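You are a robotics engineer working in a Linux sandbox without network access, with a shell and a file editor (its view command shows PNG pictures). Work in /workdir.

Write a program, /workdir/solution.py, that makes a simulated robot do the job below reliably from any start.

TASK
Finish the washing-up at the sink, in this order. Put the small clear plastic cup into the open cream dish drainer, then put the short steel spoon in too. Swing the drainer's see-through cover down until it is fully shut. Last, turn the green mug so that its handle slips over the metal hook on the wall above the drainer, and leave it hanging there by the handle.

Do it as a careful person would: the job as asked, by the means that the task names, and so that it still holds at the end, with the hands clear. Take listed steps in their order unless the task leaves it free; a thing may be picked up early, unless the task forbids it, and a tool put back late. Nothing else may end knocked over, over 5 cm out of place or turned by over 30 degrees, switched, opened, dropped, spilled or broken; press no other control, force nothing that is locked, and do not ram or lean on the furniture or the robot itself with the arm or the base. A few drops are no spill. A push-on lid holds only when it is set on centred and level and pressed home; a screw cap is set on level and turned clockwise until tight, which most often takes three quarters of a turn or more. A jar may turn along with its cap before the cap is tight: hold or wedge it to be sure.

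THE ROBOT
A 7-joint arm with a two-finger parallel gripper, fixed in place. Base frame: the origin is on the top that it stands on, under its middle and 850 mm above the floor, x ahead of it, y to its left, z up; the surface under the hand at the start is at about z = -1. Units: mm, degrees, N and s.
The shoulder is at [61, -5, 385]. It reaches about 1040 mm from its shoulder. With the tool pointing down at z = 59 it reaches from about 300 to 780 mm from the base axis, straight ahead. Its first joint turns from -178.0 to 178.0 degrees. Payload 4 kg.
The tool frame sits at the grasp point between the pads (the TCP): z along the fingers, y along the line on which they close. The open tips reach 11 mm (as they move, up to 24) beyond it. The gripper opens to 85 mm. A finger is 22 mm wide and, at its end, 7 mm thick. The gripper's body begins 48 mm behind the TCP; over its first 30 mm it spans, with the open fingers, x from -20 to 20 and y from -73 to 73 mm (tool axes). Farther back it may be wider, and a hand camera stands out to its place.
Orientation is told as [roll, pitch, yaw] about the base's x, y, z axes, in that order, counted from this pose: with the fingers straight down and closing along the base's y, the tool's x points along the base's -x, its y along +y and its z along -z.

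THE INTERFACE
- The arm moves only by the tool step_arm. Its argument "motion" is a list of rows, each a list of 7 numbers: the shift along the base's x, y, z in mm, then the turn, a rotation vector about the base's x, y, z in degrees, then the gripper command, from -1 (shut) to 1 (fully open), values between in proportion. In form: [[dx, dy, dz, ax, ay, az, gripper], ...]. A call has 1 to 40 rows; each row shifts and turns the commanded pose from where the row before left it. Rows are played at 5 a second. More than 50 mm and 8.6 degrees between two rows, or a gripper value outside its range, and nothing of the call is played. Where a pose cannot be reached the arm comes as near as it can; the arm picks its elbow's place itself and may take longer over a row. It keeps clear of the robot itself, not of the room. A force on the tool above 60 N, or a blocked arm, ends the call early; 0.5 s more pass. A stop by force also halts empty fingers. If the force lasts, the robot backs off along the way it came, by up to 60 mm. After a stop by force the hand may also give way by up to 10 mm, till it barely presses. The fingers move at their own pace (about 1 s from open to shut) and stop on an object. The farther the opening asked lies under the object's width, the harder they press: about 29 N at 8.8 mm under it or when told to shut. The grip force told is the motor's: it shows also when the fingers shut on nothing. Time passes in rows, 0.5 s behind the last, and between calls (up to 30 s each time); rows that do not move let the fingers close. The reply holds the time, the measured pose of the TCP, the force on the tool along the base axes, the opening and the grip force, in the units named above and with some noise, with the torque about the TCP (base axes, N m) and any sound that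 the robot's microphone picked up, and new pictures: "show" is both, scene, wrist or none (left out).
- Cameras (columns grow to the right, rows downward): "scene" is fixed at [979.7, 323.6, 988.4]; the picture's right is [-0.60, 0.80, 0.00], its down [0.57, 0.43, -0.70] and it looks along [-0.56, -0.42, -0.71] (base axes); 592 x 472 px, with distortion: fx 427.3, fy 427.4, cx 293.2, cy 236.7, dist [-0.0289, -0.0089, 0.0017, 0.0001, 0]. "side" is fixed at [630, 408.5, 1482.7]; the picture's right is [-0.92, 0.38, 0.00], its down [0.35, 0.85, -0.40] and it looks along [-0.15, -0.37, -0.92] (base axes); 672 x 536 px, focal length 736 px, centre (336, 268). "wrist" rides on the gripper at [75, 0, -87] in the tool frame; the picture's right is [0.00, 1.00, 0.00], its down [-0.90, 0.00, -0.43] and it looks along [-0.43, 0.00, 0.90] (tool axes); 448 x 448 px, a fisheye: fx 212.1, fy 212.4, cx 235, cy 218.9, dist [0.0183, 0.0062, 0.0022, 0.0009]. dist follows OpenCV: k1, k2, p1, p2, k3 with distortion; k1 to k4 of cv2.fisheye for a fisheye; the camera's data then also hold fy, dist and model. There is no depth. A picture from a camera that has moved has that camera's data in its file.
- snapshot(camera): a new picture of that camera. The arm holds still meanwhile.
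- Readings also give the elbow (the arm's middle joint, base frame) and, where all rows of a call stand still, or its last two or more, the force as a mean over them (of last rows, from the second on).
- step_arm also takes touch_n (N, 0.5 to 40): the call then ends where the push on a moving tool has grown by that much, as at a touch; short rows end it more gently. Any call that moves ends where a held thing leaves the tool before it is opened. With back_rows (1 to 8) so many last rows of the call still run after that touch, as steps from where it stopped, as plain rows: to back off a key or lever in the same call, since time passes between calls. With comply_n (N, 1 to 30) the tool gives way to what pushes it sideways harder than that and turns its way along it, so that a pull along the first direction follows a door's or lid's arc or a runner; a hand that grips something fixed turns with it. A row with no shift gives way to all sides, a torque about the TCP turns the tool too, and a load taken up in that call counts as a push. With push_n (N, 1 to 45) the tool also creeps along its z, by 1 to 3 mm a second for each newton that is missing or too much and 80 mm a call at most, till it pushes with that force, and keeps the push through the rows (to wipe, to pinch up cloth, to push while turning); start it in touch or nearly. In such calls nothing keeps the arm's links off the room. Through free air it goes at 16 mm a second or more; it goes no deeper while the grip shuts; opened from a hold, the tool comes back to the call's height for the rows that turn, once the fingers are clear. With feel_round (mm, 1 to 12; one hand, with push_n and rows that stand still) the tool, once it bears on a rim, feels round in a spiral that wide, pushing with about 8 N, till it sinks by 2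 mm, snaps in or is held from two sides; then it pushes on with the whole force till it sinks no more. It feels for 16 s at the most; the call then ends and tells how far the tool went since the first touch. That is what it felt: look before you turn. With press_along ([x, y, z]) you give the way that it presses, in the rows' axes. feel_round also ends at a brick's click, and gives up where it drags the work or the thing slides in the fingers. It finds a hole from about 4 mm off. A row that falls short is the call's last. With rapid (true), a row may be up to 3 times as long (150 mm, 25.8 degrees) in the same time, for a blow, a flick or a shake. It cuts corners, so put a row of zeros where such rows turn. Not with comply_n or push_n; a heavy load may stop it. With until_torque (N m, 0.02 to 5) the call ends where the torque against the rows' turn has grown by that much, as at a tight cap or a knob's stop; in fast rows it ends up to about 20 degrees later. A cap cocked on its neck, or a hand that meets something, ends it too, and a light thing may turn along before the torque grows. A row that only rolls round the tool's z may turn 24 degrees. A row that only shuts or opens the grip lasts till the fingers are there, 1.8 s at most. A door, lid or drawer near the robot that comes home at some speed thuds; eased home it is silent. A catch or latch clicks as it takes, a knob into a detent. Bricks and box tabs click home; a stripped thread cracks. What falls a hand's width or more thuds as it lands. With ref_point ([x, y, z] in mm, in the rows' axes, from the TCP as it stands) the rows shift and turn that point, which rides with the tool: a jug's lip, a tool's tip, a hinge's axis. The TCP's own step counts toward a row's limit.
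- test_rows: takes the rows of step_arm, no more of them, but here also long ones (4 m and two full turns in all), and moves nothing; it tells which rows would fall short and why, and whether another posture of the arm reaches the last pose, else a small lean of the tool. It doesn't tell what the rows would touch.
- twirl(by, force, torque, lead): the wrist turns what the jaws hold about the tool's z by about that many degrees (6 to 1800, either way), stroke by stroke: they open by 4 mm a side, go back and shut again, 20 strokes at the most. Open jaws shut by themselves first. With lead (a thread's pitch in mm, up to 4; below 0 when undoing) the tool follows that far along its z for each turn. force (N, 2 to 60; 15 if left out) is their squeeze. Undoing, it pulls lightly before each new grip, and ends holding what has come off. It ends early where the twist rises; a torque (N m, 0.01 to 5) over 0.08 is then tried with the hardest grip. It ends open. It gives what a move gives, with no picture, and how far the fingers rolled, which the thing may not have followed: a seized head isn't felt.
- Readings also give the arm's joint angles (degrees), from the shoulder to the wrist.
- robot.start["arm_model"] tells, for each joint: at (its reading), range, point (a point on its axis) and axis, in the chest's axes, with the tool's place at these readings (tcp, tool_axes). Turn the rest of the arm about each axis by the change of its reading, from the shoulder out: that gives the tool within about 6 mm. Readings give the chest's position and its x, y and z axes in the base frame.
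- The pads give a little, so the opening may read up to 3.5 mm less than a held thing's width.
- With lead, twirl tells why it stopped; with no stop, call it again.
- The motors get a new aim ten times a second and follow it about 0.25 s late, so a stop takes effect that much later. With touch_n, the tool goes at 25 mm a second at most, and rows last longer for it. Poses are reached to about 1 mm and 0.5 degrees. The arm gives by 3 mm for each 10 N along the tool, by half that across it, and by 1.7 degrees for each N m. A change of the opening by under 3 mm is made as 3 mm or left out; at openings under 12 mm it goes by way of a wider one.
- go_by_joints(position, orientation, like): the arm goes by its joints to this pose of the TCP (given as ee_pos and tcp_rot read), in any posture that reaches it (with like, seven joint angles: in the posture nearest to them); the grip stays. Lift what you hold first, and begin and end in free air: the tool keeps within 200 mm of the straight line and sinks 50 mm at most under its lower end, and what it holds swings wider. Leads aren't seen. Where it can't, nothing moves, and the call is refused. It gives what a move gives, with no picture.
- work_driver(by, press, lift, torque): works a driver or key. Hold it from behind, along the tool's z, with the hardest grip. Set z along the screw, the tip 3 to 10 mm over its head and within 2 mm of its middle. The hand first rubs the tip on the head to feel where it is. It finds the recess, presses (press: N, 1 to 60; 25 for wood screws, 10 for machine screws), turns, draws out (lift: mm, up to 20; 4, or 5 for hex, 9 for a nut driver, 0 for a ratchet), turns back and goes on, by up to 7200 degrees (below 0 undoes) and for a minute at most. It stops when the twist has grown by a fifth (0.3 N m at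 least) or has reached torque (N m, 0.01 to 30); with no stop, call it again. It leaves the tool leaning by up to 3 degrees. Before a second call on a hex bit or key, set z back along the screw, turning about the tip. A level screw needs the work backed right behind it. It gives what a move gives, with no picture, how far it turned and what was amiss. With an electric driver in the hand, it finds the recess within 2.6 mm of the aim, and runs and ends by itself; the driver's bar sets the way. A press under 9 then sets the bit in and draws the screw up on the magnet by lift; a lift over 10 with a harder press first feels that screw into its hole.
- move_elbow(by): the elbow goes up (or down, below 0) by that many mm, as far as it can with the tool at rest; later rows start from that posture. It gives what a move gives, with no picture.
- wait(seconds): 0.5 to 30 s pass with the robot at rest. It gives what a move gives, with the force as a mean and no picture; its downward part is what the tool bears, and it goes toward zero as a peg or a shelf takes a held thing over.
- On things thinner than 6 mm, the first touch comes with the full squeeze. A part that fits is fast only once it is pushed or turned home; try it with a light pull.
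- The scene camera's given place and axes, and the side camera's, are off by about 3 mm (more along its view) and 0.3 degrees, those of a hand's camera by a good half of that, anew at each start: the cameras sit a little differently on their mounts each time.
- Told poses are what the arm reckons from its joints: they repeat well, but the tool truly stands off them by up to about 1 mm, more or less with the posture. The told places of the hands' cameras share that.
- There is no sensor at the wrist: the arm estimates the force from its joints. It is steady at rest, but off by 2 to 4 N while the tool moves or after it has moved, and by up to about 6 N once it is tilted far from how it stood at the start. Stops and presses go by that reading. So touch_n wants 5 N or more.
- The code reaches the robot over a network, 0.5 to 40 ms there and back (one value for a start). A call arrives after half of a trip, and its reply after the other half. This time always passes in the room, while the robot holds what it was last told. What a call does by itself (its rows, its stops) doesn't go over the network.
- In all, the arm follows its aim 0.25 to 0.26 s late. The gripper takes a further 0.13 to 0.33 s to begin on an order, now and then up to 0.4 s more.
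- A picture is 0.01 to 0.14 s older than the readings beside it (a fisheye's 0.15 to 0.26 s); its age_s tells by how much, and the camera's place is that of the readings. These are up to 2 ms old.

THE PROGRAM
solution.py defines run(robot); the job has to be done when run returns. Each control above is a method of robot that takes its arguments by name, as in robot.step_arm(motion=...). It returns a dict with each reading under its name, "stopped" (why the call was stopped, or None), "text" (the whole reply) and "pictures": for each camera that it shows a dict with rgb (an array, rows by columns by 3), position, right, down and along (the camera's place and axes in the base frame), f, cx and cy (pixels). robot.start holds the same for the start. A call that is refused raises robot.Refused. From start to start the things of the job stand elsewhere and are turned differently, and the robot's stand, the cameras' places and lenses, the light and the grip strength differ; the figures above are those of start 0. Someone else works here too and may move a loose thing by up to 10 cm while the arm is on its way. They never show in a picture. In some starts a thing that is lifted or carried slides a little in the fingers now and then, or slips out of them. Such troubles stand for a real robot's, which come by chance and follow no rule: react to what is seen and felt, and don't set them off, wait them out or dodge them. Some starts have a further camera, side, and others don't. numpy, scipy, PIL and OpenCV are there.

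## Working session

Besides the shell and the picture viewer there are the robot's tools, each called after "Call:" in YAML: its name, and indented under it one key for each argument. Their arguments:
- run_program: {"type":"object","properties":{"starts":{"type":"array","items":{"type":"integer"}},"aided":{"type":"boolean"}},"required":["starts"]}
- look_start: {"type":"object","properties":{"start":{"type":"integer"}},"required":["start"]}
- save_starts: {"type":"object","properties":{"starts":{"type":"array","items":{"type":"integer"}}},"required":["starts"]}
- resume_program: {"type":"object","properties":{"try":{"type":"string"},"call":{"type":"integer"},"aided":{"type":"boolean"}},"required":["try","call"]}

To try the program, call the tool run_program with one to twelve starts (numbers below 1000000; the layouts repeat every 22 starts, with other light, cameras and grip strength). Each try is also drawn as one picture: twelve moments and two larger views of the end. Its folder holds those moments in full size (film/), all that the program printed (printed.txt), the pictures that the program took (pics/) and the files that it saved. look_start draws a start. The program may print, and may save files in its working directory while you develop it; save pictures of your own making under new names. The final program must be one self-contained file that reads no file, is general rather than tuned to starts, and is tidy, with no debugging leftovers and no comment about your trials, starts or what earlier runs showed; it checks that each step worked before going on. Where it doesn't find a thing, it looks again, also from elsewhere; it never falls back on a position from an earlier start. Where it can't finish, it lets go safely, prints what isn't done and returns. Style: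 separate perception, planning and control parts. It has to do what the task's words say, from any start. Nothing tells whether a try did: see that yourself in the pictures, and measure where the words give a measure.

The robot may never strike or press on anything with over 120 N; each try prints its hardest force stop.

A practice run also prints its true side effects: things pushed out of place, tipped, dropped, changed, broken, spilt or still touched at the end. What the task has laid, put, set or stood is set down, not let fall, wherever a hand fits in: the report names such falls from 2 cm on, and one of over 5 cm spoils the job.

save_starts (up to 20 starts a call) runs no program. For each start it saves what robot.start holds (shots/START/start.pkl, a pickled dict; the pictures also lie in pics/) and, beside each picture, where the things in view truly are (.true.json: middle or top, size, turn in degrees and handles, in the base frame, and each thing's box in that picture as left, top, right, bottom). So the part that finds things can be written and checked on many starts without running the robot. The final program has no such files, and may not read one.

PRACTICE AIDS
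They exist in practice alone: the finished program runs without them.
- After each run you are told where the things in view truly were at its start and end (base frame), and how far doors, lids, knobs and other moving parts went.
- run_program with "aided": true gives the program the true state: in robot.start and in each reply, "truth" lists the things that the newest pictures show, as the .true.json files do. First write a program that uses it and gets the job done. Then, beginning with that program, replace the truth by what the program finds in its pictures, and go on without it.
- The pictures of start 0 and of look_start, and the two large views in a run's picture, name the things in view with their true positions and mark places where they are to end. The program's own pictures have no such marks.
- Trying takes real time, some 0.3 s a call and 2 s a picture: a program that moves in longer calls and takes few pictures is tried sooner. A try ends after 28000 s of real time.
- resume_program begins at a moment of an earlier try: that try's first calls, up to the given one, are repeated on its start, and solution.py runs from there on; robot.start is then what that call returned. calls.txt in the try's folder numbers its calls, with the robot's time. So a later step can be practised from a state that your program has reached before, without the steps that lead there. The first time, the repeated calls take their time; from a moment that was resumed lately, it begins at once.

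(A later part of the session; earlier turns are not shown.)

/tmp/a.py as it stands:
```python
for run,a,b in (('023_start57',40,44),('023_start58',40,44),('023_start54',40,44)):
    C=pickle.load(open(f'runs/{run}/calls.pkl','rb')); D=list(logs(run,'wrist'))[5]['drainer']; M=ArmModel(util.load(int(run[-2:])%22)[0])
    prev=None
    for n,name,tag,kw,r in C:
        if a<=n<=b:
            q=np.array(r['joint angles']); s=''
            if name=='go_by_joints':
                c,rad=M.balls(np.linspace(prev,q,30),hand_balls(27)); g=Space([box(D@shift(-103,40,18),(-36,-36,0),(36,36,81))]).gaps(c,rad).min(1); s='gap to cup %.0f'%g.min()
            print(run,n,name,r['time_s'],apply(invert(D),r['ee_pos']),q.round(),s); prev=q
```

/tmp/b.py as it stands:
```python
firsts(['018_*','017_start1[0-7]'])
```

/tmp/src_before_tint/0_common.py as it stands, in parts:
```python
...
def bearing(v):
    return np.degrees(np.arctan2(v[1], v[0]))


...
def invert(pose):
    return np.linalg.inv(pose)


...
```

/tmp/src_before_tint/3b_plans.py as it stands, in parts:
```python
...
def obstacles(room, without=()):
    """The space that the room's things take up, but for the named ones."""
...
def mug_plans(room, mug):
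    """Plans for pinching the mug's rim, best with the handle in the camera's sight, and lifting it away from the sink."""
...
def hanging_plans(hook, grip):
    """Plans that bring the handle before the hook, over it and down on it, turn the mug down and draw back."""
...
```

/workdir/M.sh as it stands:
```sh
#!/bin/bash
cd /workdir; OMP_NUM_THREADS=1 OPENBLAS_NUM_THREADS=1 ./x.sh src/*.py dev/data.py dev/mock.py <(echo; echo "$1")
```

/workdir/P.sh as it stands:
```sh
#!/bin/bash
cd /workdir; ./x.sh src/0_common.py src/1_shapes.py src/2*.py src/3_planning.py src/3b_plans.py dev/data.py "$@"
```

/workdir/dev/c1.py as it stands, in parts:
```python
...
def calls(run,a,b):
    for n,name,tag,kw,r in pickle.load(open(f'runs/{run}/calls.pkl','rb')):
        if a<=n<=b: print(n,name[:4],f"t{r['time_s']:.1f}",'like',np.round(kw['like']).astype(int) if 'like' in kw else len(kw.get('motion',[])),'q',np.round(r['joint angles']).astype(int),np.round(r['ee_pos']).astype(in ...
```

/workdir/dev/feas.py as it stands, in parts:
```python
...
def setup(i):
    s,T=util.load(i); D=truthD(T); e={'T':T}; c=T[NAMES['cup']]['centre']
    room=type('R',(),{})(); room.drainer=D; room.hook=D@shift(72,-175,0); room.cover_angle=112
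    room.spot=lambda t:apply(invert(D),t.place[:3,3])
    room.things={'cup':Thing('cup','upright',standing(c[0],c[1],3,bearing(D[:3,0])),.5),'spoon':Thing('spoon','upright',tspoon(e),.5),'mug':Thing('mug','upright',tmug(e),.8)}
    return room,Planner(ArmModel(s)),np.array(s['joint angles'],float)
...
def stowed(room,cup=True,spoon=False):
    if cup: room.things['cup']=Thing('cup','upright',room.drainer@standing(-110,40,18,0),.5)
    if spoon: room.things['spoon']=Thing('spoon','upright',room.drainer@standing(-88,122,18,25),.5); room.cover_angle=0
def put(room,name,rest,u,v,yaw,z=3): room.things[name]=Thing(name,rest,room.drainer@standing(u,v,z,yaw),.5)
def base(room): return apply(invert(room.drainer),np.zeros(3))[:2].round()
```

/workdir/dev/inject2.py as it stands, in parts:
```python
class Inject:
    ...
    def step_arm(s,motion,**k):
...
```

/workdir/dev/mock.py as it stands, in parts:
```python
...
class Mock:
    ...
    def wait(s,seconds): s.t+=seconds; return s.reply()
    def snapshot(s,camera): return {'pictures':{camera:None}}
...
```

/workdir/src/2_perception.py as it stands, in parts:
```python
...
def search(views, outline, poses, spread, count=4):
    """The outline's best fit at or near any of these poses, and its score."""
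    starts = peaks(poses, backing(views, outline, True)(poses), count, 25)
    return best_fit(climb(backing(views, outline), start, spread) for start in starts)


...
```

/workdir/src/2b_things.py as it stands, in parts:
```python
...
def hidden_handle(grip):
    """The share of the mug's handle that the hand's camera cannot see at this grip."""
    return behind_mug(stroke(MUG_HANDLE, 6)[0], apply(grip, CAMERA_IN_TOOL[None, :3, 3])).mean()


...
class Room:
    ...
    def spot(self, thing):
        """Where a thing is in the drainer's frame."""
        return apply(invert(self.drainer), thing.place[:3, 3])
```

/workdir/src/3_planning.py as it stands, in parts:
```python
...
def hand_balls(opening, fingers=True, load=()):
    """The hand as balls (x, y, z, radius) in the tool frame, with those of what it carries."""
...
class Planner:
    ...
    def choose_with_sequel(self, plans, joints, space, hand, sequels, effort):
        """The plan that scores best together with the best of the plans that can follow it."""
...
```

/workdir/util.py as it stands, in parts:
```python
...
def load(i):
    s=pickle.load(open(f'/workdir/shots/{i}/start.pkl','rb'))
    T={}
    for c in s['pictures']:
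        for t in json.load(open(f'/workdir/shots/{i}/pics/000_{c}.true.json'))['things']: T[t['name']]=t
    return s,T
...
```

View /workdir/runs/025_start73/film.png

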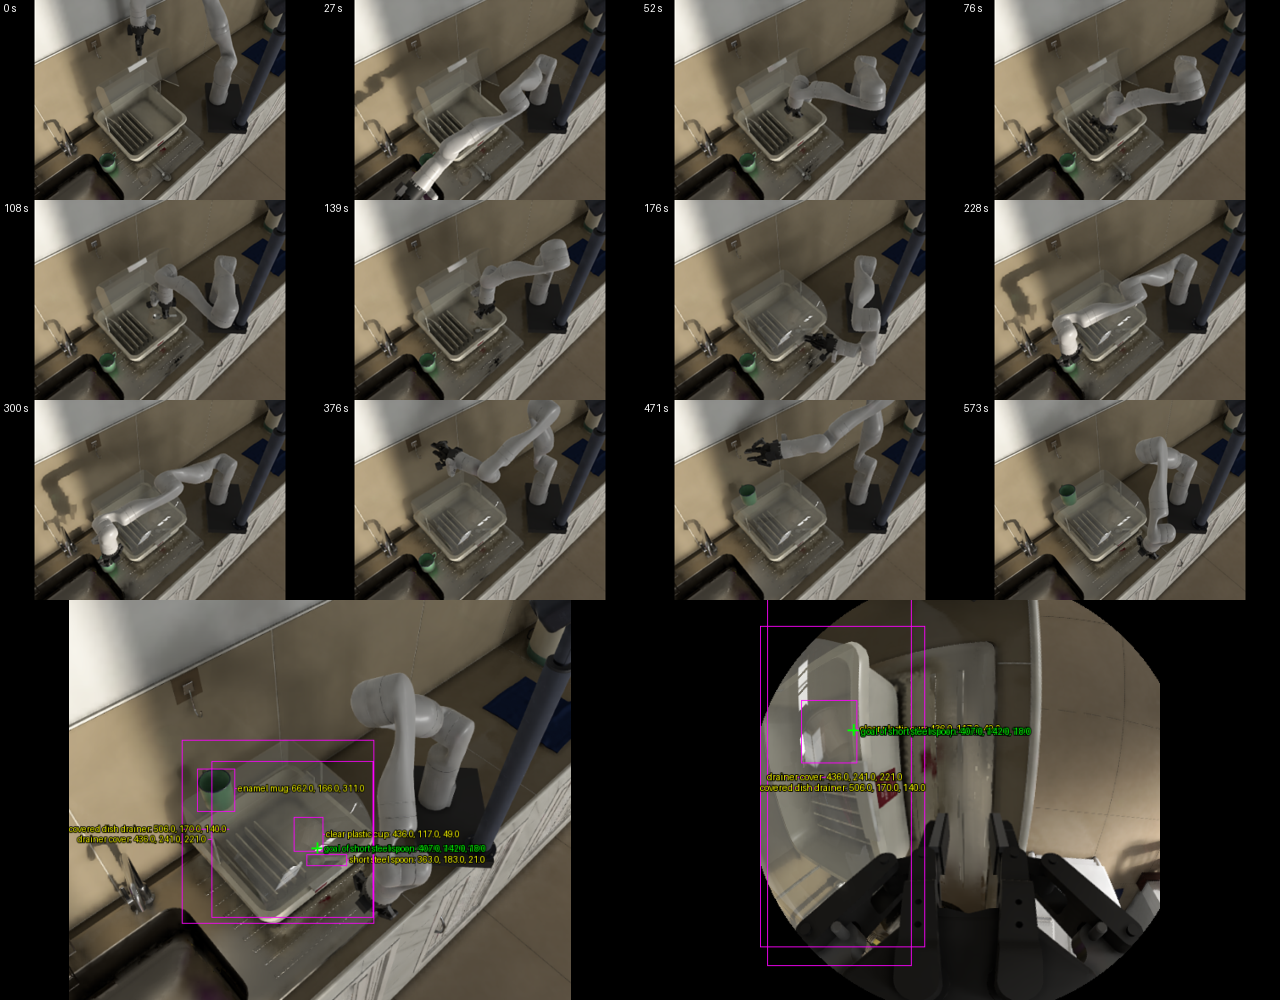

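```bash
cd /workdir && cat > dev/replay.py <<'E'
import pickle,sys
d,a,b=sys.argv[1],int(sys.argv[2]),int(sys.argv[3])
c=[(n,name,kw) for n,name,tag,kw,r in pickle.load(open(f'runs/{d}/calls.pkl','rb')) if a<n<=b]
open('solution.py','w').write(f'''
import numpy as np
CALLS={c!r}
def run(robot):
    for n,name,kw in CALLS:
        r=getattr(robot,name)(**kw)
        print(n,name,len(kw.get("motion",[])),r["ee_pos"],r["tcp_rot"],r["wrist_force"],r["gripper_width"],(r["stopped"] or "")[:30])
        robot.wait(seconds=0.5)
        for cam in ("wrist","scene"): s=robot.snapshot(camera=cam)
        print("   ",[{{k:v for k,v in t.items() if k not in ("box","name","size")}} for t in s.get("truth",[]) if "mug" in t["name"]])
''')
E
sed -n 195,206p runs/025_start73/calls.txt; python3 dev/replay.py 025_start73 198 205; head -c 600 solution.py; ./P.sh /dev/stdin <<'E' 2>&1 | tail -3
print('ok')
E
cat x.sh dev/data.py | head -70
```

```text
195 465.2 s wait
196 465.2 s snapshot
197 467.0 s step_arm
198 471.4 s go_by_joints
199 472.4 s wait
200 472.4 s snapshot
201 476.0 s go_by_joints
202 480.7 s go_by_joints
203 481.7 s wait
204 481.7 s snapshot
205 488.8 s go_by_joints
206 495.7 s go_by_joints

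import numpy as np
CALLS=[(199, 'step_arm', {'motion': [[-1.1368683772161603e-13, 4.547473508864641e-13, -2.2737367544323206e-13, 2.0814543469525055e-14, 3.86700322866941e-14, 3.421268617551846e-14, -1.0]]}), (200, 'step_arm', {'motion': [[3.392943625196267, -3.4422441324448414, -0.8333333333333712, 0.0, 0.0, 0.0, -1.0], [3.3929436251963807, -3.442244132444813, -0.8333333333332575, 0.0, 0.0, 0.0, -1.0], [3.392943625196267, -3.4422441324448414, -0.8333333333333712, 0.0, 0.0, 0.0, -1.0], [3.392943625196267, -3.4422441324448414, -0.8333333333333712, 0.0, 0.0, 0.0, -1.0], [3.3929436251963807, -3.ok
#!/bin/bash
# concatenate the given files and run them
cd /workdir; f=$(mktemp /workdir/.run_XXXX.py); cat "$@" > $f; python3 $f; rm -f $f
import pickle,glob,time,util
np.set_printoptions(precision=1,suppress=True,linewidth=220)
NAMES={'cup':'clear plastic cup','spoon':'short steel spoon','mug':'enamel mug','cover':'drainer cover'}
def logs(pattern,cam=None,tags=None):
    for f in sorted(glob.glob(f'/workdir/runs/{pattern}/log.pkl')):
        L=pickle.load(open(f,'rb')); run=f.split('/')[-2]; st=int(run.split('start')[1]); T={}
        for k,l in enumerate(L):
            for t in l.get('truth') or []: T[t['name']]=t
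            if (cam is None or l['cam']==cam) and (tags is None or l['tag'] in tags):
                e=dict(l); e['T']=dict(T); e['live']={t['name'] for t in l.get('truth') or []}; e['id']=f'{run}:{k}:{l["tag"]}'; e['start']=st
                p=shift(l['ee']); p[:3,:3]=Rotation.from_euler('xyz',l['rot'],degrees=True).as_matrix()@np.diag([-1.,1,-1]); e['tool']=p
                yield e
def truthD(T):
    c=T['drainer cover']; return standing(c['pivot'][0],c['pivot'][1],0,bearing(c['axis']))
def crop(pic,P,half,size=400,stretch=True):
    uv=util.project(pic,np.asarray(P,float)); s=size/(2*half)
    M=np.array([[s,0,size/2-s*uv[0]],[0,s,size/2-s*uv[1]]]); im=cv2.warpAffine(np.ascontiguousarray(pic['rgb'][...,::-1]),M,(size,size),flags=cv2.INTER_CUBIC)
    if stretch:
        lo,hi=np.percentile(im,[3,97]); im=np.clip((im.astype(float)-lo)/(hi-lo+1)*235+10,0,255).astype(np.uint8)
    return im,M
def dots(im,M,pic,P,col=(0,0,255),r=1):
    for uv in util.project(pic,np.reshape(P,(-1,3))):
        q=M@np.r_[uv,1]
        if np.all(np.abs(q)<5000): cv2.circle(im,(int(round(q[0])),int(round(q[1]))),r,col,-1)
def label(im,text,y=14): cv2.putText(im,text,(3,y),0,0.45,(0,255,255),1); return im
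def sheet(ims,cols,name='a'):
    ims=list(ims)
    while len(ims)%cols: ims.append(np.zeros_like(ims[0]))
    cv2.imwrite(f'/workdir/view/{name}.png',np.vstack([np.hstack(ims[i:i+cols]) for i in range(0,len(ims),cols)]))
def mkview(e):
    hb=hand_balls(e['w']); hb[:,:3]=apply(e['tool'],hb[:,:3]); return View(e['pic'],hb)
def startviews(i):
    s,T=util.load(i); m=ArmModel(s); c,r=m.balls(np.array([s['joint angles']],float),hand_balls(85)); B=np.column_stack([c[0],r])
    return {k:View(p,B) for k,p in s['pictures'].items()},T,s
def perr(D,p):
    d=invert(D)@p; return np.r_[d[:3,3],bearing(d[:3,0])]
def tspoon(e):
    t=e['T'][NAMES['spoon']]; c=t['centre']; return standing(c[0],c[1],c[2]-4,t['yaw']+90)
def tmug(e):
    t=e['T'][NAMES['mug']]; c=np.array(t['centre'],float); return standing(*(c-15.5*heading(t['yaw'])-39*Z),t['yaw'])
```

```bash
cd /workdir && sed -n 174,190p runs/025_start73/calls.txt; python3 - <<'E'
import pickle
for n,name,tag,kw,r in pickle.load(open('runs/025_start73/calls.pkl','rb')):
    if 193<n<207: print(n,name,r['time_s'],len(kw.get('motion',[])),r['wrist_force'],(r['stopped'] or '')[:40])
E
```

```text
174 421.2 s go_by_joints
175 424.9 s go_by_joints
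176 429.3 s go_by_joints
177 430.3 s wait
178 430.4 s snapshot
179 432.0 s go_by_joints
180 433.1 s go_by_joints
181 433.9 s step_arm
182 436.8 s step_arm
183 439.4 s step_arm
184 441.0 s step_arm
185 441.9 s step_arm
186 444.1 s step_arm
187 445.2 s step_arm
188 447.9 s step_arm
189 451.5 s go_by_joints
190 454.6 s go_by_joints
194 go_by_joints 429.3 0 [-1.1, 0.5, -1.1] 
195 wait 430.3 0 [-1.0, 0.6, -0.8] 
197 go_by_joints 432.0 0 [0.1, -1.9, -1.4] 
198 go_by_joints 433.1 0 [0.7, -0.2, 1.2] 
199 step_arm 433.9 1 [0.7, -0.2, 1.1] 
200 step_arm 436.8 12 [-0.8, 0.4, 0.0] 
201 step_arm 439.4 10 [0.1, -0.4, 1.1] stopped in row 10: the force on the tool
202 step_arm 441.0 10 [-2.5, -3.5, 0.0] stopped in row 5: the force on the tool 
203 step_arm 441.9 2 [-0.8, -0.6, 0.9] 
204 step_arm 444.1 21 [2.6, 0.1, -0.2] stopped in row 6: the force on the tool 
205 step_arm 445.2 1 [0.1, -0.5, 0.6] 
206 step_arm 447.9 11 [0.9, -0.7, -0.8] 
```

Call:
resume_program:
  try: "025_start73"
  call: 180
  aided: true

```text
start 73: the program ran to its end; ended at 459 s after 28 calls; force stops 0; side effects: mug is still touched; picture: runs/026_start73/film.png
truly, at the start (base frame, mm): clear plastic cup middle [453.0, 490.0, 44.0], turned 60.0 degrees; dish drainer top [407.0, 141.0, 18.0], turned -45.0 degrees; short steel spoon middle [373.0, 434.0, 7.0], turned 45.0 degrees; drainer cover middle [524.0, 152.0, 421.0], turned to 112.0 degrees (shut 0.0, open 112.0); enamel mug middle [647.0, 406.0, 42.0], turned -119.0 degrees; drainer wall hook top [684.0, 93.0, 486.0], turned -135.0 degrees
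truly, at the end (base frame, mm): clear plastic cup middle [436.0, 117.0, 49.0], turned -2.0 degrees; dish drainer top [407.0, 142.0, 18.0], turned -45.0 degrees; short steel spoon middle [363.0, 183.0, 21.0], turned -80.0 degrees; drainer cover middle [436.0, 241.0, 221.0], turned to -0.0 degrees (shut 0.0, open 112.0); enamel mug middle [671.0, 101.0, 443.0], turned -7.0 degrees; drainer wall hook top [684.0, 93.0, 486.0], turned -135.0 degrees; covered dish drainer middle [506.0, 170.0, 140.0], turned -45.0 degrees
truly, parts that move: drainer cover turns from 0 (shut) to 112 (open) degrees: 112 at the start, -0 to 112 on the way, -0 at the end; kitchen tap lever turns from 0 (shut) to 80 (open) degrees: 0 at the start, 0 to 0 on the way, 0 at the end; torch gas knob turns from 0 (shut) to 90 (open) degrees: 0 at the start, 0 to 0 on the way, 0 at the end
199 step_arm 1 [581.8, 216.3, 557.3] [-30.1, -56.7, 59.8] [0.6, -1.2, -0.4] 2.8 
    [{'centre': [636.0, 186.0, 538.0], 'yaw': -71.0, 'tilt': 44, 'foot_top_z': [482.0, 595.0]}]
200 step_arm 12 [622.6, 175.7, 548.2] [-30.1, -56.7, 59.8] [-1.4, -1.6, -0.2] 2.8 
    [{'centre': [677.0, 145.0, 525.0], 'yaw': -72.0, 'tilt': 40, 'foot_top_z': [469.0, 581.0]}]
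201 step_arm 10 [623.0, 175.3, 519.2] [-30.3, -56.7, 59.9] [0.1, -1.4, 1.7] 2.8 stopped in row 10: the force o
    [{'centre': [678.0, 144.0, 497.0], 'yaw': -73.0, 'tilt': 41, 'foot_top_z': [441.0, 554.0]}]
202 step_arm 10 [615.0, 180.4, 519.2] [-30.3, -56.9, 59.5] [-0.5, -3.2, -0.3] 2.8 stopped in row 7: the force on
    [{'centre': [670.0, 149.0, 497.0], 'yaw': -74.0, 'tilt': 41, 'foot_top_z': [441.0, 554.0]}]
203 step_arm 2 [621.2, 178.4, 520.0] [-30.2, -56.8, 60.7] [-0.2, -0.7, 0.2] 2.8 
    [{'centre': [676.0, 147.0, 498.0], 'yaw': -72.0, 'tilt': 40, 'foot_top_z': [441.0, 554.0]}]
204 step_arm 21 [596.0, 103.6, 445.5] [-49.8, -16.2, 114.8] [-1.6, 0.3, 2.1] 2.8 
    [{'centre': [662.0, 113.0, 450.0], 'yaw': -24.0, 'tilt': 46, 'foot_top_z': [375.0, 525.0]}]
205 step_arm 1 [596.0, 103.2, 445.8] [-49.6, -16.0, 115.0] [-0.9, -0.6, 2.3] 28.0 
    [{'centre': [671.0, 101.0, 443.0], 'yaw': -7.0, 'tilt': 56, 'foot_top_z': [369.0, 517.0]}]
```

```bash
cd /workdir && python3 - <<'E'
import pickle,glob,re
import numpy as np
for f in sorted(glob.glob('runs/0[12]*/calls.pkl')):
    c=pickle.load(open(f,'rb')); out=[]
    for n,name,tag,kw,r in c:
        if name=='step_arm' and 'touch_n' in kw and tag in('hang_mug','hang_mug.thread'):
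            m=re.search(r'row (\d+)',r['stopped'] or ''); out.append(f"{'S' if tag=='hang_mug' else 't'}{m.group(1) if m else '-'}/{len(kw['motion'])}")
    if out: print(f.split('/')[1][:3],f.split('start')[1].split('/')[0],' '.join(out),end=' | ')
E
sed -n 1,60p dev/feas.py
```

```text
017 0 t-/12 t-/10 t4/10 S-/22 | 017 10 t-/12 t-/10 t7/10 S-/22 | 017 11 t-/12 t-/10 t5/11 S-/21 | 017 12 t-/12 t-/10 t5/11 S-/22 | 017 13 t-/12 t-/10 t8/11 S-/21 | 017 14 t-/12 t-/10 t7/11 S-/22 | 017 15 t-/12 t-/10 t-/10 t-/8 t-/12 t-/10 t-/10 t-/8 t-/12 t-/10 t-/10 t-/8 t-/12 t-/10 t-/10 t-/8 t-/12 t-/10 t-/10 t-/8 t-/12 t-/10 t6/10 S-/22 | 017 16 t-/12 t-/10 t8/11 S-/23 | 017 17 t-/12 t-/10 t5/10 S-/21 | 017 7 t-/12 t-/10 t9/11 S-/21 | 017 8 t-/12 t-/10 t4/10 S-/21 | 017 9 t-/12 t-/10 t5/10 S-/22 | 018 32 t-/12 t-/10 t6/10 S-/22 | 018 33 t-/12 t-/10 t6/10 S-/22 | 018 36 t-/12 t-/10 t4/11 S-/21 | 018 37 t-/12 t-/10 t10/11 S-/22 | 019 40 t-/12 t-/10 t4/10 S-/21 | 019 41 t-/12 t-/10 t5/10 S-/22 | 019 42 t-/12 t-/10 t9/10 S-/23 | 019 44 t-/12 t-/10 t5/10 S-/22 | 019 45 t-/12 t-/10 t6/11 S-/22 | 019 46 t-/12 t10/10 t4/11 S-/21 | 019 47 t-/12 t-/10 t5/11 S-/21 | 019 48 t-/12 t-/10 t6/11 S-/21 | 019 49 t-/12 t-/10 t6/10 S-/22 | 019 50 t-/12 t-/10 t6/11 S-/22 | 019 51 t-/12 t-/10 t-/11 t-/8 t-/12 t-/10 t-/11 t-/8 t-/12 t-/10 t-/11 t-/8 t-/12 t-/10 t5/11 S-/22 | 020 43 t-/12 t-/10 t6/11 S-/23 | 020 51 t-/12 t-/10 t-/11 t-/8 t-/12 t-/10 t-/11 t-/8 t-/12 t-/10 t-/11 t-/8 t-/12 t-/10 t-/11 t-/8 t-/12 t-/10 t-/11 t-/8 t-/12 t-/10 t-/11 t-/8 t-/12 t-/10 t-/11 t-/8 t-/12 t-/10 t-/11 t-/8 t-/12 t-/10 t-/11 t-/8 t-/12 t-/10 t-/11 t-/8 t-/12 t-/10 t-/11 t-/8 t-/12 t-/10 t-/11 t-/8 t-/12 t-/10 t-/11 t-/8 t-/12 t-/10 t-/11 t-/8 t-/12 t-/10 t-/11 t-/8 t-/12 t-/10 t-/11 t-/8 t-/12 t-/10 t-/11 t-/8 t-/12 t-/10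 t-/11 t-/8 t-/12 t-/10 t-/11 t-/8 t-/12 t-/10 t-/11 t-/8 t-/12 t-/10 t4/11 S-/21 | 023 52 t-/12 t-/10 t6/10 S-/21 S4/5 | 023 53 t-/12 t-/10 t6/10 S-/21 S4/5 | 023 54 t-/12 t-/10 t7/11 S-/22 S4/5 | 023 55 t-/12 t-/10 t4/10 S-/21 S4/5 | 023 56 t-/12 t-/10 t7/10 S-/21 S5/5 | 023 57 t-/12 t-/10 t7/10 S-/23 S5/5 | 023 58 t-/12 t-/10 t6/10 S-/21 S5/5 | 023 59 t-/12 t-/10 t6/11 S-/21 S4/5 | 023 60 t-/12 t-/10 t4/11 S-/22 S3/5 | 023 61 t-/12 t-/10 t6/10 S-/22 S5/5 | 023 62 t-/12 t-/10 t5/11 S-/20 S3/5 | 023 63 t-/12 t-/10 t5/10 S-/21 S5/5 | 024 3 t-/12 t-/10 t7/10 S-/22 S5/5 | 025 64 t-/12 t-/10 t6/11 S-/21 S4/5 | 025 65 t-/12 t-/10 t6/11 S-/21 S5/5 | 025 66 t-/12 t-/10 t6/10 S-/21 S3/5 | 025 67 t-/12 t-/10 t7/10 S-/21 S5/5 | 025 68 t-/12 t-/10 t6/11 S-/22 S5/5 | 025 69 t-/12 t-/10 t5/10 S-/21 S5/5 | 025 70 t-/12 t-/10 t5/10 S-/21 S4/5 | 025 71 t-/12 t-/10 t8/10 S-/23 S5/5 | 025 73 t-/12 t10/10 t5/10 S6/21 | 025 74 t-/12 t-/10 t5/10 S-/21 S4/5 | 025 75 t-/12 t-/10 t5/10 S-/21 S5/5 | import sys
def setup(i):
    s,T=util.load(i); D=truthD(T); e={'T':T}; c=T[NAMES['cup']]['centre']
    room=type('R',(),{})(); room.drainer=D; room.hook=D@shift(72,-175,0); room.cover_angle=112
    room.spot=lambda t:apply(invert(D),t.place[:3,3])
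    room.things={'cup':Thing('cup','upright',standing(c[0],c[1],3,bearing(D[:3,0])),.5),'spoon':Thing('spoon','upright',tspoon(e),.5),'mug':Thing('mug','upright',tmug(e),.8)}
    return room,Planner(ArmModel(s)),np.array(s['joint angles'],float)
def handclear(plan,space,hand,n=None):
    poses=np.array(plan.poses[:n]); poses=np.concatenate([poses,(poses[1:]+poses[:-1])/2])
    c=hand[:,:3]@poses[:,:3,:3].transpose(0,2,1)+poses[:,None,:3,3]; return space.gaps(c,hand[:,3]).min()
def study(room,P,q,name):
    t0=time.time(); t=room.things[name]; H=HANDLING[name,t.rest]; plans=H.plans(room,t); space=obstacles(room,[name]); hand=hand_balls(H.opening)
    if not plans: return 'no plans'
    seq=(lambda p:hanging_plans(room.hook,p.grip)) if name=='mug' else (lambda p:lowering_plans(room.drainer,t,p))
    try:
        p=P.choose_with_sequel(plans,q,space,hand,seq,.6); return f'ok  {"direct" if len(p.poses)>3 else "joints"} score {p.score:.0f} pen {p.penalty:.0f} goal {p.goal[:2,3] if p.goal is not None else 0} {bearing(p.goal[:3,0]) if p.goal is not None else 0:.0f} {time.time()-t0:.0f}s'
    except Impasse:
        dt=time.time()-t0
        g2=np.array([handclear(p,space,hand,2) for p in plans]); g=np.array([handclear(p,space,hand) for p in plans]); sq=np.array([bool(P.hopeful(seq(p),space,hand)) for p in plans])
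        return f"BAD plans {len(plans)} pickclear {(g2>0).sum()} (best {g2.max():.0f}) allclear {(g>0).sum()} seqclear {sq.sum()} both {(sq&(g>0)).sum()} {dt:.0f}s"
def stowed(room,cup=True,spoon=False):
    if cup: room.things['cup']=Thing('cup','upright',room.drainer@standing(-110,40,18,0),.5)
    if spoon: room.things['spoon']=Thing('spoon','upright',room.drainer@standing(-88,122,18,25),.5); room.cover_angle=0
def put(room,name,rest,u,v,yaw,z=3): room.things[name]=Thing(name,rest,room.drainer@standing(u,v,z,yaw),.5)
def base(room): return apply(invert(room.drainer),np.zeros(3))[:2].round()
```

```bash
cd /workdir && for s in 65 68; do grep -B7 -A6 "missed" runs/025_start$s/debug.txt | cut -c1-190;echo; done; grep -B4 -A6 "Mishap: the arm stopped" runs/025_start68/debug.txt | cut -c1-190; grep -A4 "cup slipped" runs/025_start75/debug.txt | cut -c1-190; grep "spoon" runs/025_start67/debug.txt | grep "find_thing\|left the" | cut -c1-150
```

```text
# 6 t21 pic 0 put_in:cup.take.locate.look_round.look_from w85.1
     find_thing mug None (0.4s)
     find_thing cup upright 0.38 [265.5 231.5   3. ] yaw 0 (2.3s)
     choose_with_sequel n7 score 509 pen 13 q [ 78  74  62  45 135 -73 -28] grip [16.1 32.  75.7] [ 0.2 -0.2 -1. ] goal [-108.   36.] -30 (7.0s)
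# 12 t44 pic 1 put_in:cup.take w35.6
     track_thing upright 0.51 [257.4 232.3   3. ] yaw -0 (0.1s)
# 14 t47 step put_in:cup.take D [273.7 263.9  78.4] F [-0.9, -0.6, -0.8] w 35.6 free
Mishap: the fingers missed the cup
# 21 t64 pic 2 put_in:cup.take.locate.look_round.look_from w19.9
     find_thing mug None (0.3s)
     find_thing cup upright 0.39 [204.  286.7   3. ] yaw 0 (1.8s)
     choose_with_sequel n7 score 535 pen 12 q [ 87  87  99  48 102 -92 -40] grip [23.8 26.7 75.7] [ 0.1 -0.3 -1. ] goal [-108.   36.] -15 (1.5s)
# 26 t81 pic 3 put_in:cup.take w36.1
     track_thing upright 0.43 [196. 288.   3.] yaw -0 (0.0s)

# 5 t13 pic 0 put_in:cup.take.locate.look_round.look_from w85.2
     find_thing mug None (0.2s)
     find_thing cup upright 0.46 [177.9 292.2   3. ] yaw -0 (2.4s)
     choose_with_sequel n7 score 523 pen 12 q [ 86  79  81  56 121 -89 -62] grip [33.9 11.2 75.7] [-0.1 -0.3 -1. ] goal [-108.   36.] 15 (2.2s)
# 12 t32 pic 1 put_in:cup.take w36.0
     track_thing upright 0.41 [177.4 295.4   3. ] yaw -0 (0.0s)
# 14 t36 step put_in:cup.take D [211.4 306.3  78.9] F [-0.5, 3.4, 1.2] w 36.0 free
Mishap: the fingers missed the cup
# 20 t45 pic 2 put_in:cup.take.locate.look_round.look_from w19.9
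     drainer [491.7 113.6   0. ] 44.9 moved [-1.9 -0.2  0. ] -0.3
     find_thing mug None (0.1s)
     find_thing cup upright 0.41 [250.1 268.    3. ] yaw 0 (2.0s)
     choose_with_sequel n7 score 532 pen 12 q [ 70  83  84  27 115 -97 -73] grip [33.9 11.2 75.7] [-0.1 -0.3 -1. ] goal [-108.   36.] 15 (1.6s)
# 24 t55 pic 3 put_in:cup.take w36.0

# 75 t162 pic 10 shut_cover.swing_cover w34.8
     drainer [492.4 115.6   0. ] 44.7 moved [ 0.5 -1.7  0. ] -0.1
     find_open_cover 110.00 0.80 (0.0s)
# 76 t165 step shut_cover.swing_cover D [-11.   53.2 555.9] F [-2.0, 1.8, 4.7] w 34.8 touched
Mishap: the arm stopped in row 12: the force on the tool changed by as much as was asked
# 82 t170 pic 11 shut_cover w34.8
# 83 t170 pic 12 shut_cover w34.8
# 84 t170 pic 13 shut_cover w34.8
     find_open_cover 111.00 0.91 (0.0s)
     find_open_cover 110.50 1.02 (0.0s)
     find_hook [674.7  43.2   0.3] 45.5 0.51 (0.2s)
Mishap: the cup slipped out of the fingers
# 22 t59 pic 2 put_in:cup.take.locate.look_round.look_from w20.1
     find_thing mug None (0.0s)
     find_thing cup lying 0.61 [-54.1 -47.2  18. ] yaw -133 (1.3s)
Mishap: no clear way for the arm was found
     find_thing spoon upright 0.50 [ 93.5 313.    3. ] yaw 90 (0.9s)
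# 39 t99 step put_in:spoon.lift D [ 95.7 321.4 120.6] F [-0.1, -0.2, -0.2] w 0.0 ['stopped in row 6: the held thing left the tool; the commanded pose 
     find_thing spoon upright 0.46 [ 88.4 301.8   3. ] yaw 93 (1.3s)
# 58 t136 step put_in:spoon.lift D [ 88.5 309.7 118.8] F [0.4, -1.2, -1.1] w 0.0 ['stopped in row 6: the held thing left the tool; the commanded pose 
     find_thing spoon upright 0.49 [ 72.4 293.4   3. ] yaw 90 (1.2s)
```

```bash
cd /workdir && sed -n 26,29p runs/025_start66/calls.txt; cat > solution.py <<'E'
def run(robot):
    def g(w):
        r=robot.step_arm(motion=[[0]*6+[2*w/85-1]])
        return r
    for w in (66,64,63,62,61,60,59,58,57,56,55,54,52,50):
        g(72); r=g(w); r2=robot.wait(seconds=0.5)
        print(w,r['gripper_width'],r['grasp_force'],r2['gripper_width'],r2['grasp_force'],[l for l in (r['text']+r2['text']).split('\n') if 'heard' in l])
E
for f in runs/0[12]*/debug.txt runs/01[78]*/printed.txt; do grep -A8 "cup slipped" $f | grep -m1 "find_thing cup [a-z]* 0" | sed "s|^|$f|" | cut -c5-100; done; grep -h "find_thing cup" runs/018*/printed.txt | head -0
```

```text
26 70.1 s step_arm
27 72.4 s step_arm
28 74.5 s step_arm
29 75.2 s step_arm
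/018_start30/debug.txt     find_thing cup lying 0.39 [-58.4  27.7  18. ] yaw -128 (2.7s)
/018_start31/debug.txt     find_thing cup upright 0.47 [-84.8 122.6  18. ] yaw -0 (0.1s)
/018_start32/debug.txt     find_thing cup upright 0.45 [-47.6 121.6  18. ] yaw -0 (0.1s)
/018_start33/debug.txt     find_thing cup upright 0.44 [-72.  134.1  18. ] yaw -0 (0.1s)
/018_start34/debug.txt     find_thing cup upright 0.33 [-77.4  68.6  18. ] yaw -0 (1.8s)
/018_start37/debug.txt     find_thing cup upright 0.34 [-57.3 153.   18. ] yaw -0 (0.1s)
/023_start52/debug.txt     find_thing cup upright 0.45 [-35.7  84.2  18. ] yaw -0 (1.5s)
/023_start63/debug.txt     find_thing cup lying 0.51 [-105.4  148.5   18. ] yaw 157 (1.1s)
/025_start66/debug.txt     find_thing cup lying 0.61 [-100.7  -19.8   18. ] yaw -133 (0.9s)
/025_start72/debug.txt     find_thing cup lying 0.41 [-64.2 149.   18. ] yaw 152 (1.4s)
/025_start73/debug.txt     find_thing cup lying 0.38 [-93.6  15.2  18. ] yaw -149 (1.5s)
/025_start75/debug.txt     find_thing cup lying 0.61 [-54.1 -47.2  18. ] yaw -133 (1.3s)
/017_start9/printed.txt     find_thing cup lying 0.45 [-139.8   30.3   18. ] yaw -87 (1.5s)
```

Call:
resume_program:
  try: "025_start66"
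  call: 27

```text
start 66: the program ran to its end; ended at 123 s after 42 calls; force stops 0; side effects: clear cup is still touched; picture: runs/027_start66/film.png
truly, at the start (base frame, mm): clear plastic cup middle [729.0, 51.0, 44.0], turned -93.0 degrees; dish drainer top [388.0, -88.0, 18.0], turned -90.0 degrees; short steel spoon middle [570.0, 143.0, 7.0], turned 0.0 degrees; drainer cover middle [478.0, -163.0, 421.0], turned to 112.0 degrees (shut 0.0, open 112.0); enamel mug middle [743.0, -105.0, 42.0], turned 95.0 degrees; drainer wall hook top [550.0, -318.0, 486.0], turned -180.0 degrees
truly, at the end (base frame, mm): clear plastic cup middle [376.0, -189.0, 49.0], turned 147.0 degrees; dish drainer top [388.0, -88.0, 18.0], turned -90.0 degrees; short steel spoon middle [570.0, 143.0, 7.0], turned 0.0 degrees; drainer cover middle [478.0, -162.0, 421.0], turned to 111.9 degrees (shut 0.0, open 112.0); enamel mug middle [743.0, -105.0, 42.0], turned 95.0 degrees; drainer wall hook top [550.0, -318.0, 486.0], turned -180.0 degrees; covered dish drainer middle [478.0, -138.0, 140.0], turned -90.0 degrees
truly, parts that move: drainer cover turns from 0 (shut) to 112 (open) degrees: 112 at the start, 111.9 to 112 on the way, 111.9 at the end; kitchen tap lever turns from 0 (shut) to 80 (open) degrees: 0 at the start, 0 to 0 on the way, 0 at the end
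66 66.5 0.0 66.5 0.1 []
64 64.4 0.1 64.4 0.1 []
63 63.6 0.1 63.6 0.0 []
62 62.4 0.1 62.4 0.1 []
61 62.1 2.0 62.1 2.0 []
60 61.2 4.6 61.5 4.7 []
59 61.2 6.6 61.2 6.8 []
58 60.9 8.9 60.9 9.3 []
57 60.4 10.2 60.4 11.4 []
56 60.0 15.1 60.0 15.3 []
55 59.7 17.0 59.7 16.6 []
54 59.2 20.3 59.2 20.9 []
52 58.5 24.2 58.5 24.2 []
50 55.6 27.4 55.9 26.1 []
```

```bash
cd /workdir && cat two.sh; cat > /tmp/t.py <<'E'
def one(i):
    room,P,q=setup(i); stowed(room,True,True); m=room.things['mug']; u,v,_=room.spot(m); y0=bearing((invert(room.drainer)@m.place)[:3,0]); out=[]
    for yaw in [y0]+list(range(-180,180,30)):
        put(room,'mug','upright',u,v,yaw); t=room.things['mug']
        plans=[p for p in mug_plans(room,t) if hidden_handle(p.grip)<0.5]
        try:
            p=P.choose_with_sequel(plans,q,obstacles(room,['mug']),hand_balls(34),lambda p:hanging_plans(room.hook,p.grip),.2); out.append(f'{p.score:4.0f}'+('j' if len(p.poses)==3 else ' '))
        except Impasse: out.append('  -- ')
    print(f'{i:2d} {base(room)} {u:.0f} {v:4.0f} {y0:5.0f}|',''.join(out),flush=True)
E
echo 'for i in (0,2,4,6,8,10): one(i)' > /tmp/a.py; echo 'for i in (7,3,15,19,21,13): one(i)' > /tmp/b.py; time ./two.sh dev/feas.py /tmp/t.py
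```

```text
#!/bin/bash
# two.sh files... : runs /tmp/a.py and /tmp/b.py side by side after these files
cd /workdir; (OMP_NUM_THREADS=1 ./P.sh "$@" /tmp/a.py > /tmp/a.txt 2>&1 & OMP_NUM_THREADS=1 ./P.sh "$@" /tmp/b.py > /tmp/b.txt 2>&1; wait); cat /tmp/a.txt /tmp/b.txt | sed 's/  */ /g'
 0 [-478. 168.] 266 48 95| 500 525 495 523 529 529 522 504 483 497 513 516 477 
 2 [-428. 268.] 252 69 -90| 557 551 554 558 556 557 556 527 506 512 529 537 541 
 4 [-428. 218.] 264 126 -103| 560 554 553 548 558 561 552 531 505 512 532 540 527 
 6 [-478. 168.] 252 69 -90| 513 497 468j 507 524 524 520 517 454 476 474 477 469 
 8 [-428. 218.] 263 70 -66| 548 543 544 543 542 548 528 508 485 498 520 526 518 
10 [-428. 218.] 260 86 -101| 550 550 548 554 553 548 537 534 502 507 527 538 536 
 7 [-478. 269.] 281 103 -164| 467 410j 479 494 509 510 510 469j 469j 458 471 456 409j
 3 [-478. 218.] 283 36 -87| 491 473 503 475 506 517 490 475j 473j 451j 431 426 357j
15 [-428. 268.] 284 54 95| 470 516 509 479 504 510 500 478j 481j 456 468 460 502 
19 [-428. 268.] 252 69 -90| 563 551 558 566 567 563 556 534 506 516 534 550 546 
21 [-478. 218.] 284 47 -104| 475 356j 473 454 493 507 495 452j 463j 446j 404j 407j -- 
13 [-428. 168.] 264 104 -101| 548 541 543 550 549 540 533 520 483 510 517 520 530 
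real	4m15.043s
user	8m8.955s
sys	0m5.291s
```

```bash
cd /workdir; for f in runs/02[35]*/debug.txt; do s=$(echo $f | sed 's/.*start//;s/\/.*//'); echo -n "$((s%22)):$(grep 'choose_with_sequel' $f | tail -1 | awk '{print $4}')/$(grep 'choose n8' $f | awk '{printf "%s ",$4}') r$(grep -c REFUSED $f)| "; done; echo; grep -h REFUSED runs/02[345]*/debug.txt runs/019*/debug.txt | grep -v "94.5\|105.9\|114.8" | cut -c1-200 | head -12; cat MM.sh; sed -n 1,200p dev/mock.py | cut -c1-200 | head -120
```

```text
8:559/272 281  r0| 9:568/270 288  r0| 10:561/275 285  r0| 11:519/261 273  r0| 12:565/275 281  r0| 13:569/255 269  r0| 14:541/264 288  r0| 15:492/275 288  r0| 16:483/266 285  r0| 17:553/272 274  r0| 18:521/274 290  r0| 19:567/277 291  r0| 20:567/265 295  r3| 21:503/250 274  r0| 0:517/274 267  r0| 1:565/268 289  r0| 2:569/276 286  r0| 3:514/270 285  r0| 4:565/268 297  r0| 5:571/271 286  r0| 6:407/ r0| 7:476/169 208 254  r18| 8:564/273 296  r0| 9:564/268 298  r0| 
# 98 go_by_joints REFUSED it found no way there; nothing moved [30.4, 46.7, -66.0, 60.2, -105.1, -31.0, 4.8] [477.2, 719.8, 597.2] [ -0.  39. -82.  74. -50.  -7. -37.] [526. 567. 807.]
# 99 go_by_joints REFUSED it found no way there; nothing moved [30.4, 46.7, -66.0, 60.2, -105.1, -31.0, 4.8] [477.2, 719.8, 597.2] [  1.  39. -82.  73. -52.  -8. -36.] [530. 573. 803.]
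# 100 go_by_joints REFUSED it found no way there; nothing moved [30.4, 46.7, -66.0, 60.2, -105.1, -31.0, 4.8] [477.2, 719.8, 597.2] [  2.  40. -81.  72. -55.  -9. -34.] [533. 578. 799.]
# 144 go_by_joints REFUSED it found no way there; nothing moved
# 145 go_by_joints REFUSED it found no way there; nothing moved
# 146 go_by_joints REFUSED it found no way there; nothing moved
# 147 go_by_joints REFUSED it found no way there; nothing moved
#!/bin/bash
# MM.sh 'kwargs' : mock on all layouts with both cores
cd /workdir; (./M.sh "for i in range(0,22,2): trial(i,$1)" > /tmp/m0.txt &  ./M.sh "for i in range(1,22,2): trial(i,$1)" > /tmp/m1.txt; wait); cat /tmp/m0.txt /tmp/m1.txt | sort -n | sed 's/  */ /g; s/\. / /g; s/\.\]/]/g' > /tmp/m.txt; echo "clean: $(grep -c '\[\]$' /tmp/m.txt)"; grep -v '\[\]$' /tmp/m.txt | cut -c1-400
"""kinematic stand-in for the robot, with perception replaced by the truth; for logic and planning only"""
import sys,time,collections
class Mock:
    class Refused(Exception): pass
    def __init__(s,i,seed=0,move=0.0,slip=0.0,most=2):
        s.slips=0; s.most=most
        s.start,T=util.load(i); s.m=ArmModel(s.start); s.q=np.array(s.start['joint angles'],float); s.p=s.m.forward(s.q[None])[0][0]; s.w=85.; s.t=0
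        s.rng=np.random.default_rng(seed+1000*i); s.D=truthD(T); s.W=s.D@shift(72,-175,0); e={'T':T}; c=T[NAMES['cup']]['centre']
        s.things={'cup':Thing('cup','upright',standing(c[0],c[1],3,bearing(s.D[:3,0])),.5),'spoon':Thing('spoon','upright',tspoon(e),.5),'mug':Thing('mug','upright',tmug(e),.8)}
        s.cover=112; s.held=None; s.hung=False; s.slip=slip; s.notes=[]; s.mingap=(99,'')
        for n in s.things:
            if s.rng.random()<move: s.shove(n,100)
    def shove(s,n,r,rest=None):
        t=s.things[n]
        for _ in range(200):
            p=apply(invert(s.D),t.place[:3,3])+s.rng.uniform(.3,1)*r*heading(s.rng.uniform(0,360)); m=40 if n!='spoon' else 25
            if rest=='lying': m=48
            if in_tub(t.place[:3,3]@np.zeros((3,3))+apply(invert(s.D),t.place[:3,3])) and rest:
                if not(-165+m<p[0]<-m and -110+m<p[1]<185-m): continue
                p[2]=18
            else:
                if (abs(p[0])<190+m and p[1]<212+m) or p[0]>305 and p[1]<320 or p[1]>385 or p[1]<-30: continue
                p[2]=3
            pl=s.D@standing(*p,s.rng.uniform(0,360) if (rest and (n!='cup' or rest=='lying')) else bearing((invert(s.D)@t.place)[:3,0]))
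            if all(distance(pl,o.place)[0]>(100 if 'spoon' not in (k,n) else 85) for k,o in s.things.items() if k!=n):
                s.things[n]=replace(t,place=pl,rest=rest or t.rest); s.notes.append(f'{n} {rest or "moved"} {p.round()}'); return
    def reply(s,stop=None):
        a=Rotation.from_matrix(s.p[:3,:3]@TOOL_DOWN).as_euler('xyz',degrees=True)
        return {'ee_pos':s.p[:3,3].tolist(),'tcp_rot':a.tolist(),'joint angles':s.q.tolist(),'gripper_width':s.w,'stopped':stop,'time_s':s.t,'pictures':{}}
    def carry(s):
        if s.held in s.things:
            t=s.things[s.held]; s.things[s.held]=replace(t,place=s.p@invert(s.g))
            if s.rng.random()<s.slip and s.things[s.held].place[2,3]>25 and s.slips<s.most:
                s.slips+=1
                n=s.held; s.held=None; s.w=0; p=s.things[n].place; s.things[n]=replace(t,place=standing(p[0,3],p[1,3],3,0))
                if n=='mug' and p[2,3]>200: s.things[n]=replace(t,place=s.D@standing(s.rng.uniform(-100,260),290,3,0))
                s.shove(n,80,'upright' if n=='spoon' else s.rng.choice(['lying','lying','upright'] if n=='cup' else ['lying left','lying right','upright'])); return 'held thing left'
    def step_arm(s,motion,touch_n=None):
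        assert 1<=len(motion)<=40
        for r in motion:
            assert np.linalg.norm(r[:3])<=50 and np.linalg.norm(r[3:6])<=8.6,r
            n=s.p.copy(); n[:3,3]+=r[:3]; n[:3,:3]=Rotation.from_rotvec(r[3:6],degrees=True).as_matrix()@n[:3,:3]; s.t+=.2
            if touch_n and s.held in s.things:
                pl=n@invert(s.g); d=apply(invert(s.D),pl[:3,3])
                if r[2]<0 and pl[2,3]<(17 if in_tub(d) else 2): return s.reply('touch')
                if pl[2,3]>400 and np.dot(r[:3],s.W[:3,1])>1.5 and touch_n==5: return s.reply('touch')
            if touch_n and n[2,3]<24 and r[2]<0 and s.w<30: return s.reply('touch')
            q,miss=s.m.solve(s.q[None],n,10)
            if miss[0]>3: return s.reply('fell short')
            s.q=q[0]; s.p=n; w=(r[6]+1)*42.5
            if w==0 and not s.held and s.w>0:
                near=[k for k,t in s.things.items() if np.linalg.norm(apply(t.pose,(0,0,10 if k=='spoon' else 55))-n[:3,3])<50]
                if np.linalg.norm(apply(s.D@cover_pose(s.cover),TAB)-n[:3,3])<30: s.held='cover'; s.w=5
                elif near: s.held=near[0]; s.g=invert(s.things[s.held].place)@n; s.w=7
                else: s.w=0
            elif w>0:
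                if s.held=='cover': s.cover=0
                if s.held=='mug' and n[2,3]>400: s.hung=True
                s.held=None; s.w=w
            if s.carry(): return s.reply('held thing left')
        s.t+=.5; return s.reply()
    def go_by_joints(s,position,orientation,like):
        s.t+=1+Planner.travel(s.q,np.array(like))/40; s.q=np.array(like); s.p=s.m.forward(s.q[None])[0][0]; return s.reply(s.carry())
    def wait(s,seconds): s.t+=seconds; return s.reply()
    def snapshot(s,camera): return {'pictures':{camera:None}}
class View:
    def __init__(s,pic,balls): s.eye=(M.p@CAMERA_IN_TOOL)[:3,3]
def _over(s,views):
    s.drainer=M.D; s.hook=M.W; s.cover_angle=M.cover if M.cover>20 else None
    for n in ('cup','mug'): s.things.setdefault(n,M.things[n])
Room.take_overview=_over; Room.watch_drainer=lambda s,v:s.drainer
def find_thing(views,D,name,rests,l=1,o=()):
    t=M.things[name]; return t if t.rest in rests and np.linalg.norm((t.place[:3,3]-views[0].eye)[:2])<200 else None
def track_thing(v,t,reach): u=M.things[t.name]; return u if distance(u.place,t.place)[0]<reach+5 else None
find_mug_grip=lambda v,tool,g:g@turn(Z,3); mug_hangs=lambda v,h:M.hung
find_open_cover=lambda v,D:(M.cover,.6); find_low_cover=lambda v,D:(M.cover,.4); refine_hook=lambda v,h:(M.W,.5); find_hook=lambda v,D:(M.W,.5)
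def trial(i,**k):
    global M
    M=Mock(i,**k); t=time.time(); import io
    buf=io.StringIO()
    with contextlib.redirect_stdout(buf): run(M)
    out=buf.getvalue().strip().split('\n')
    print(i,'OK ' if out[-1].startswith('Done') and not any('may not' in o for o in out) else 'BAD',f'sim {M.t:.0f}s cpu {time.time()-t:.0f}s',M.notes,[o.replace('Mishap: ','')[:60] for o in out if no

import traceback
def _imp(s,m):
    st=[f.name for f in traceback.extract_stack()[:-1] if f.name not in ('<module>','trial','run','<lambda>','persist','stow','<genexpr>')]
    Exception.__init__(s,'.'.join(st[-4:]))
Impasse.__init__=_imp
```

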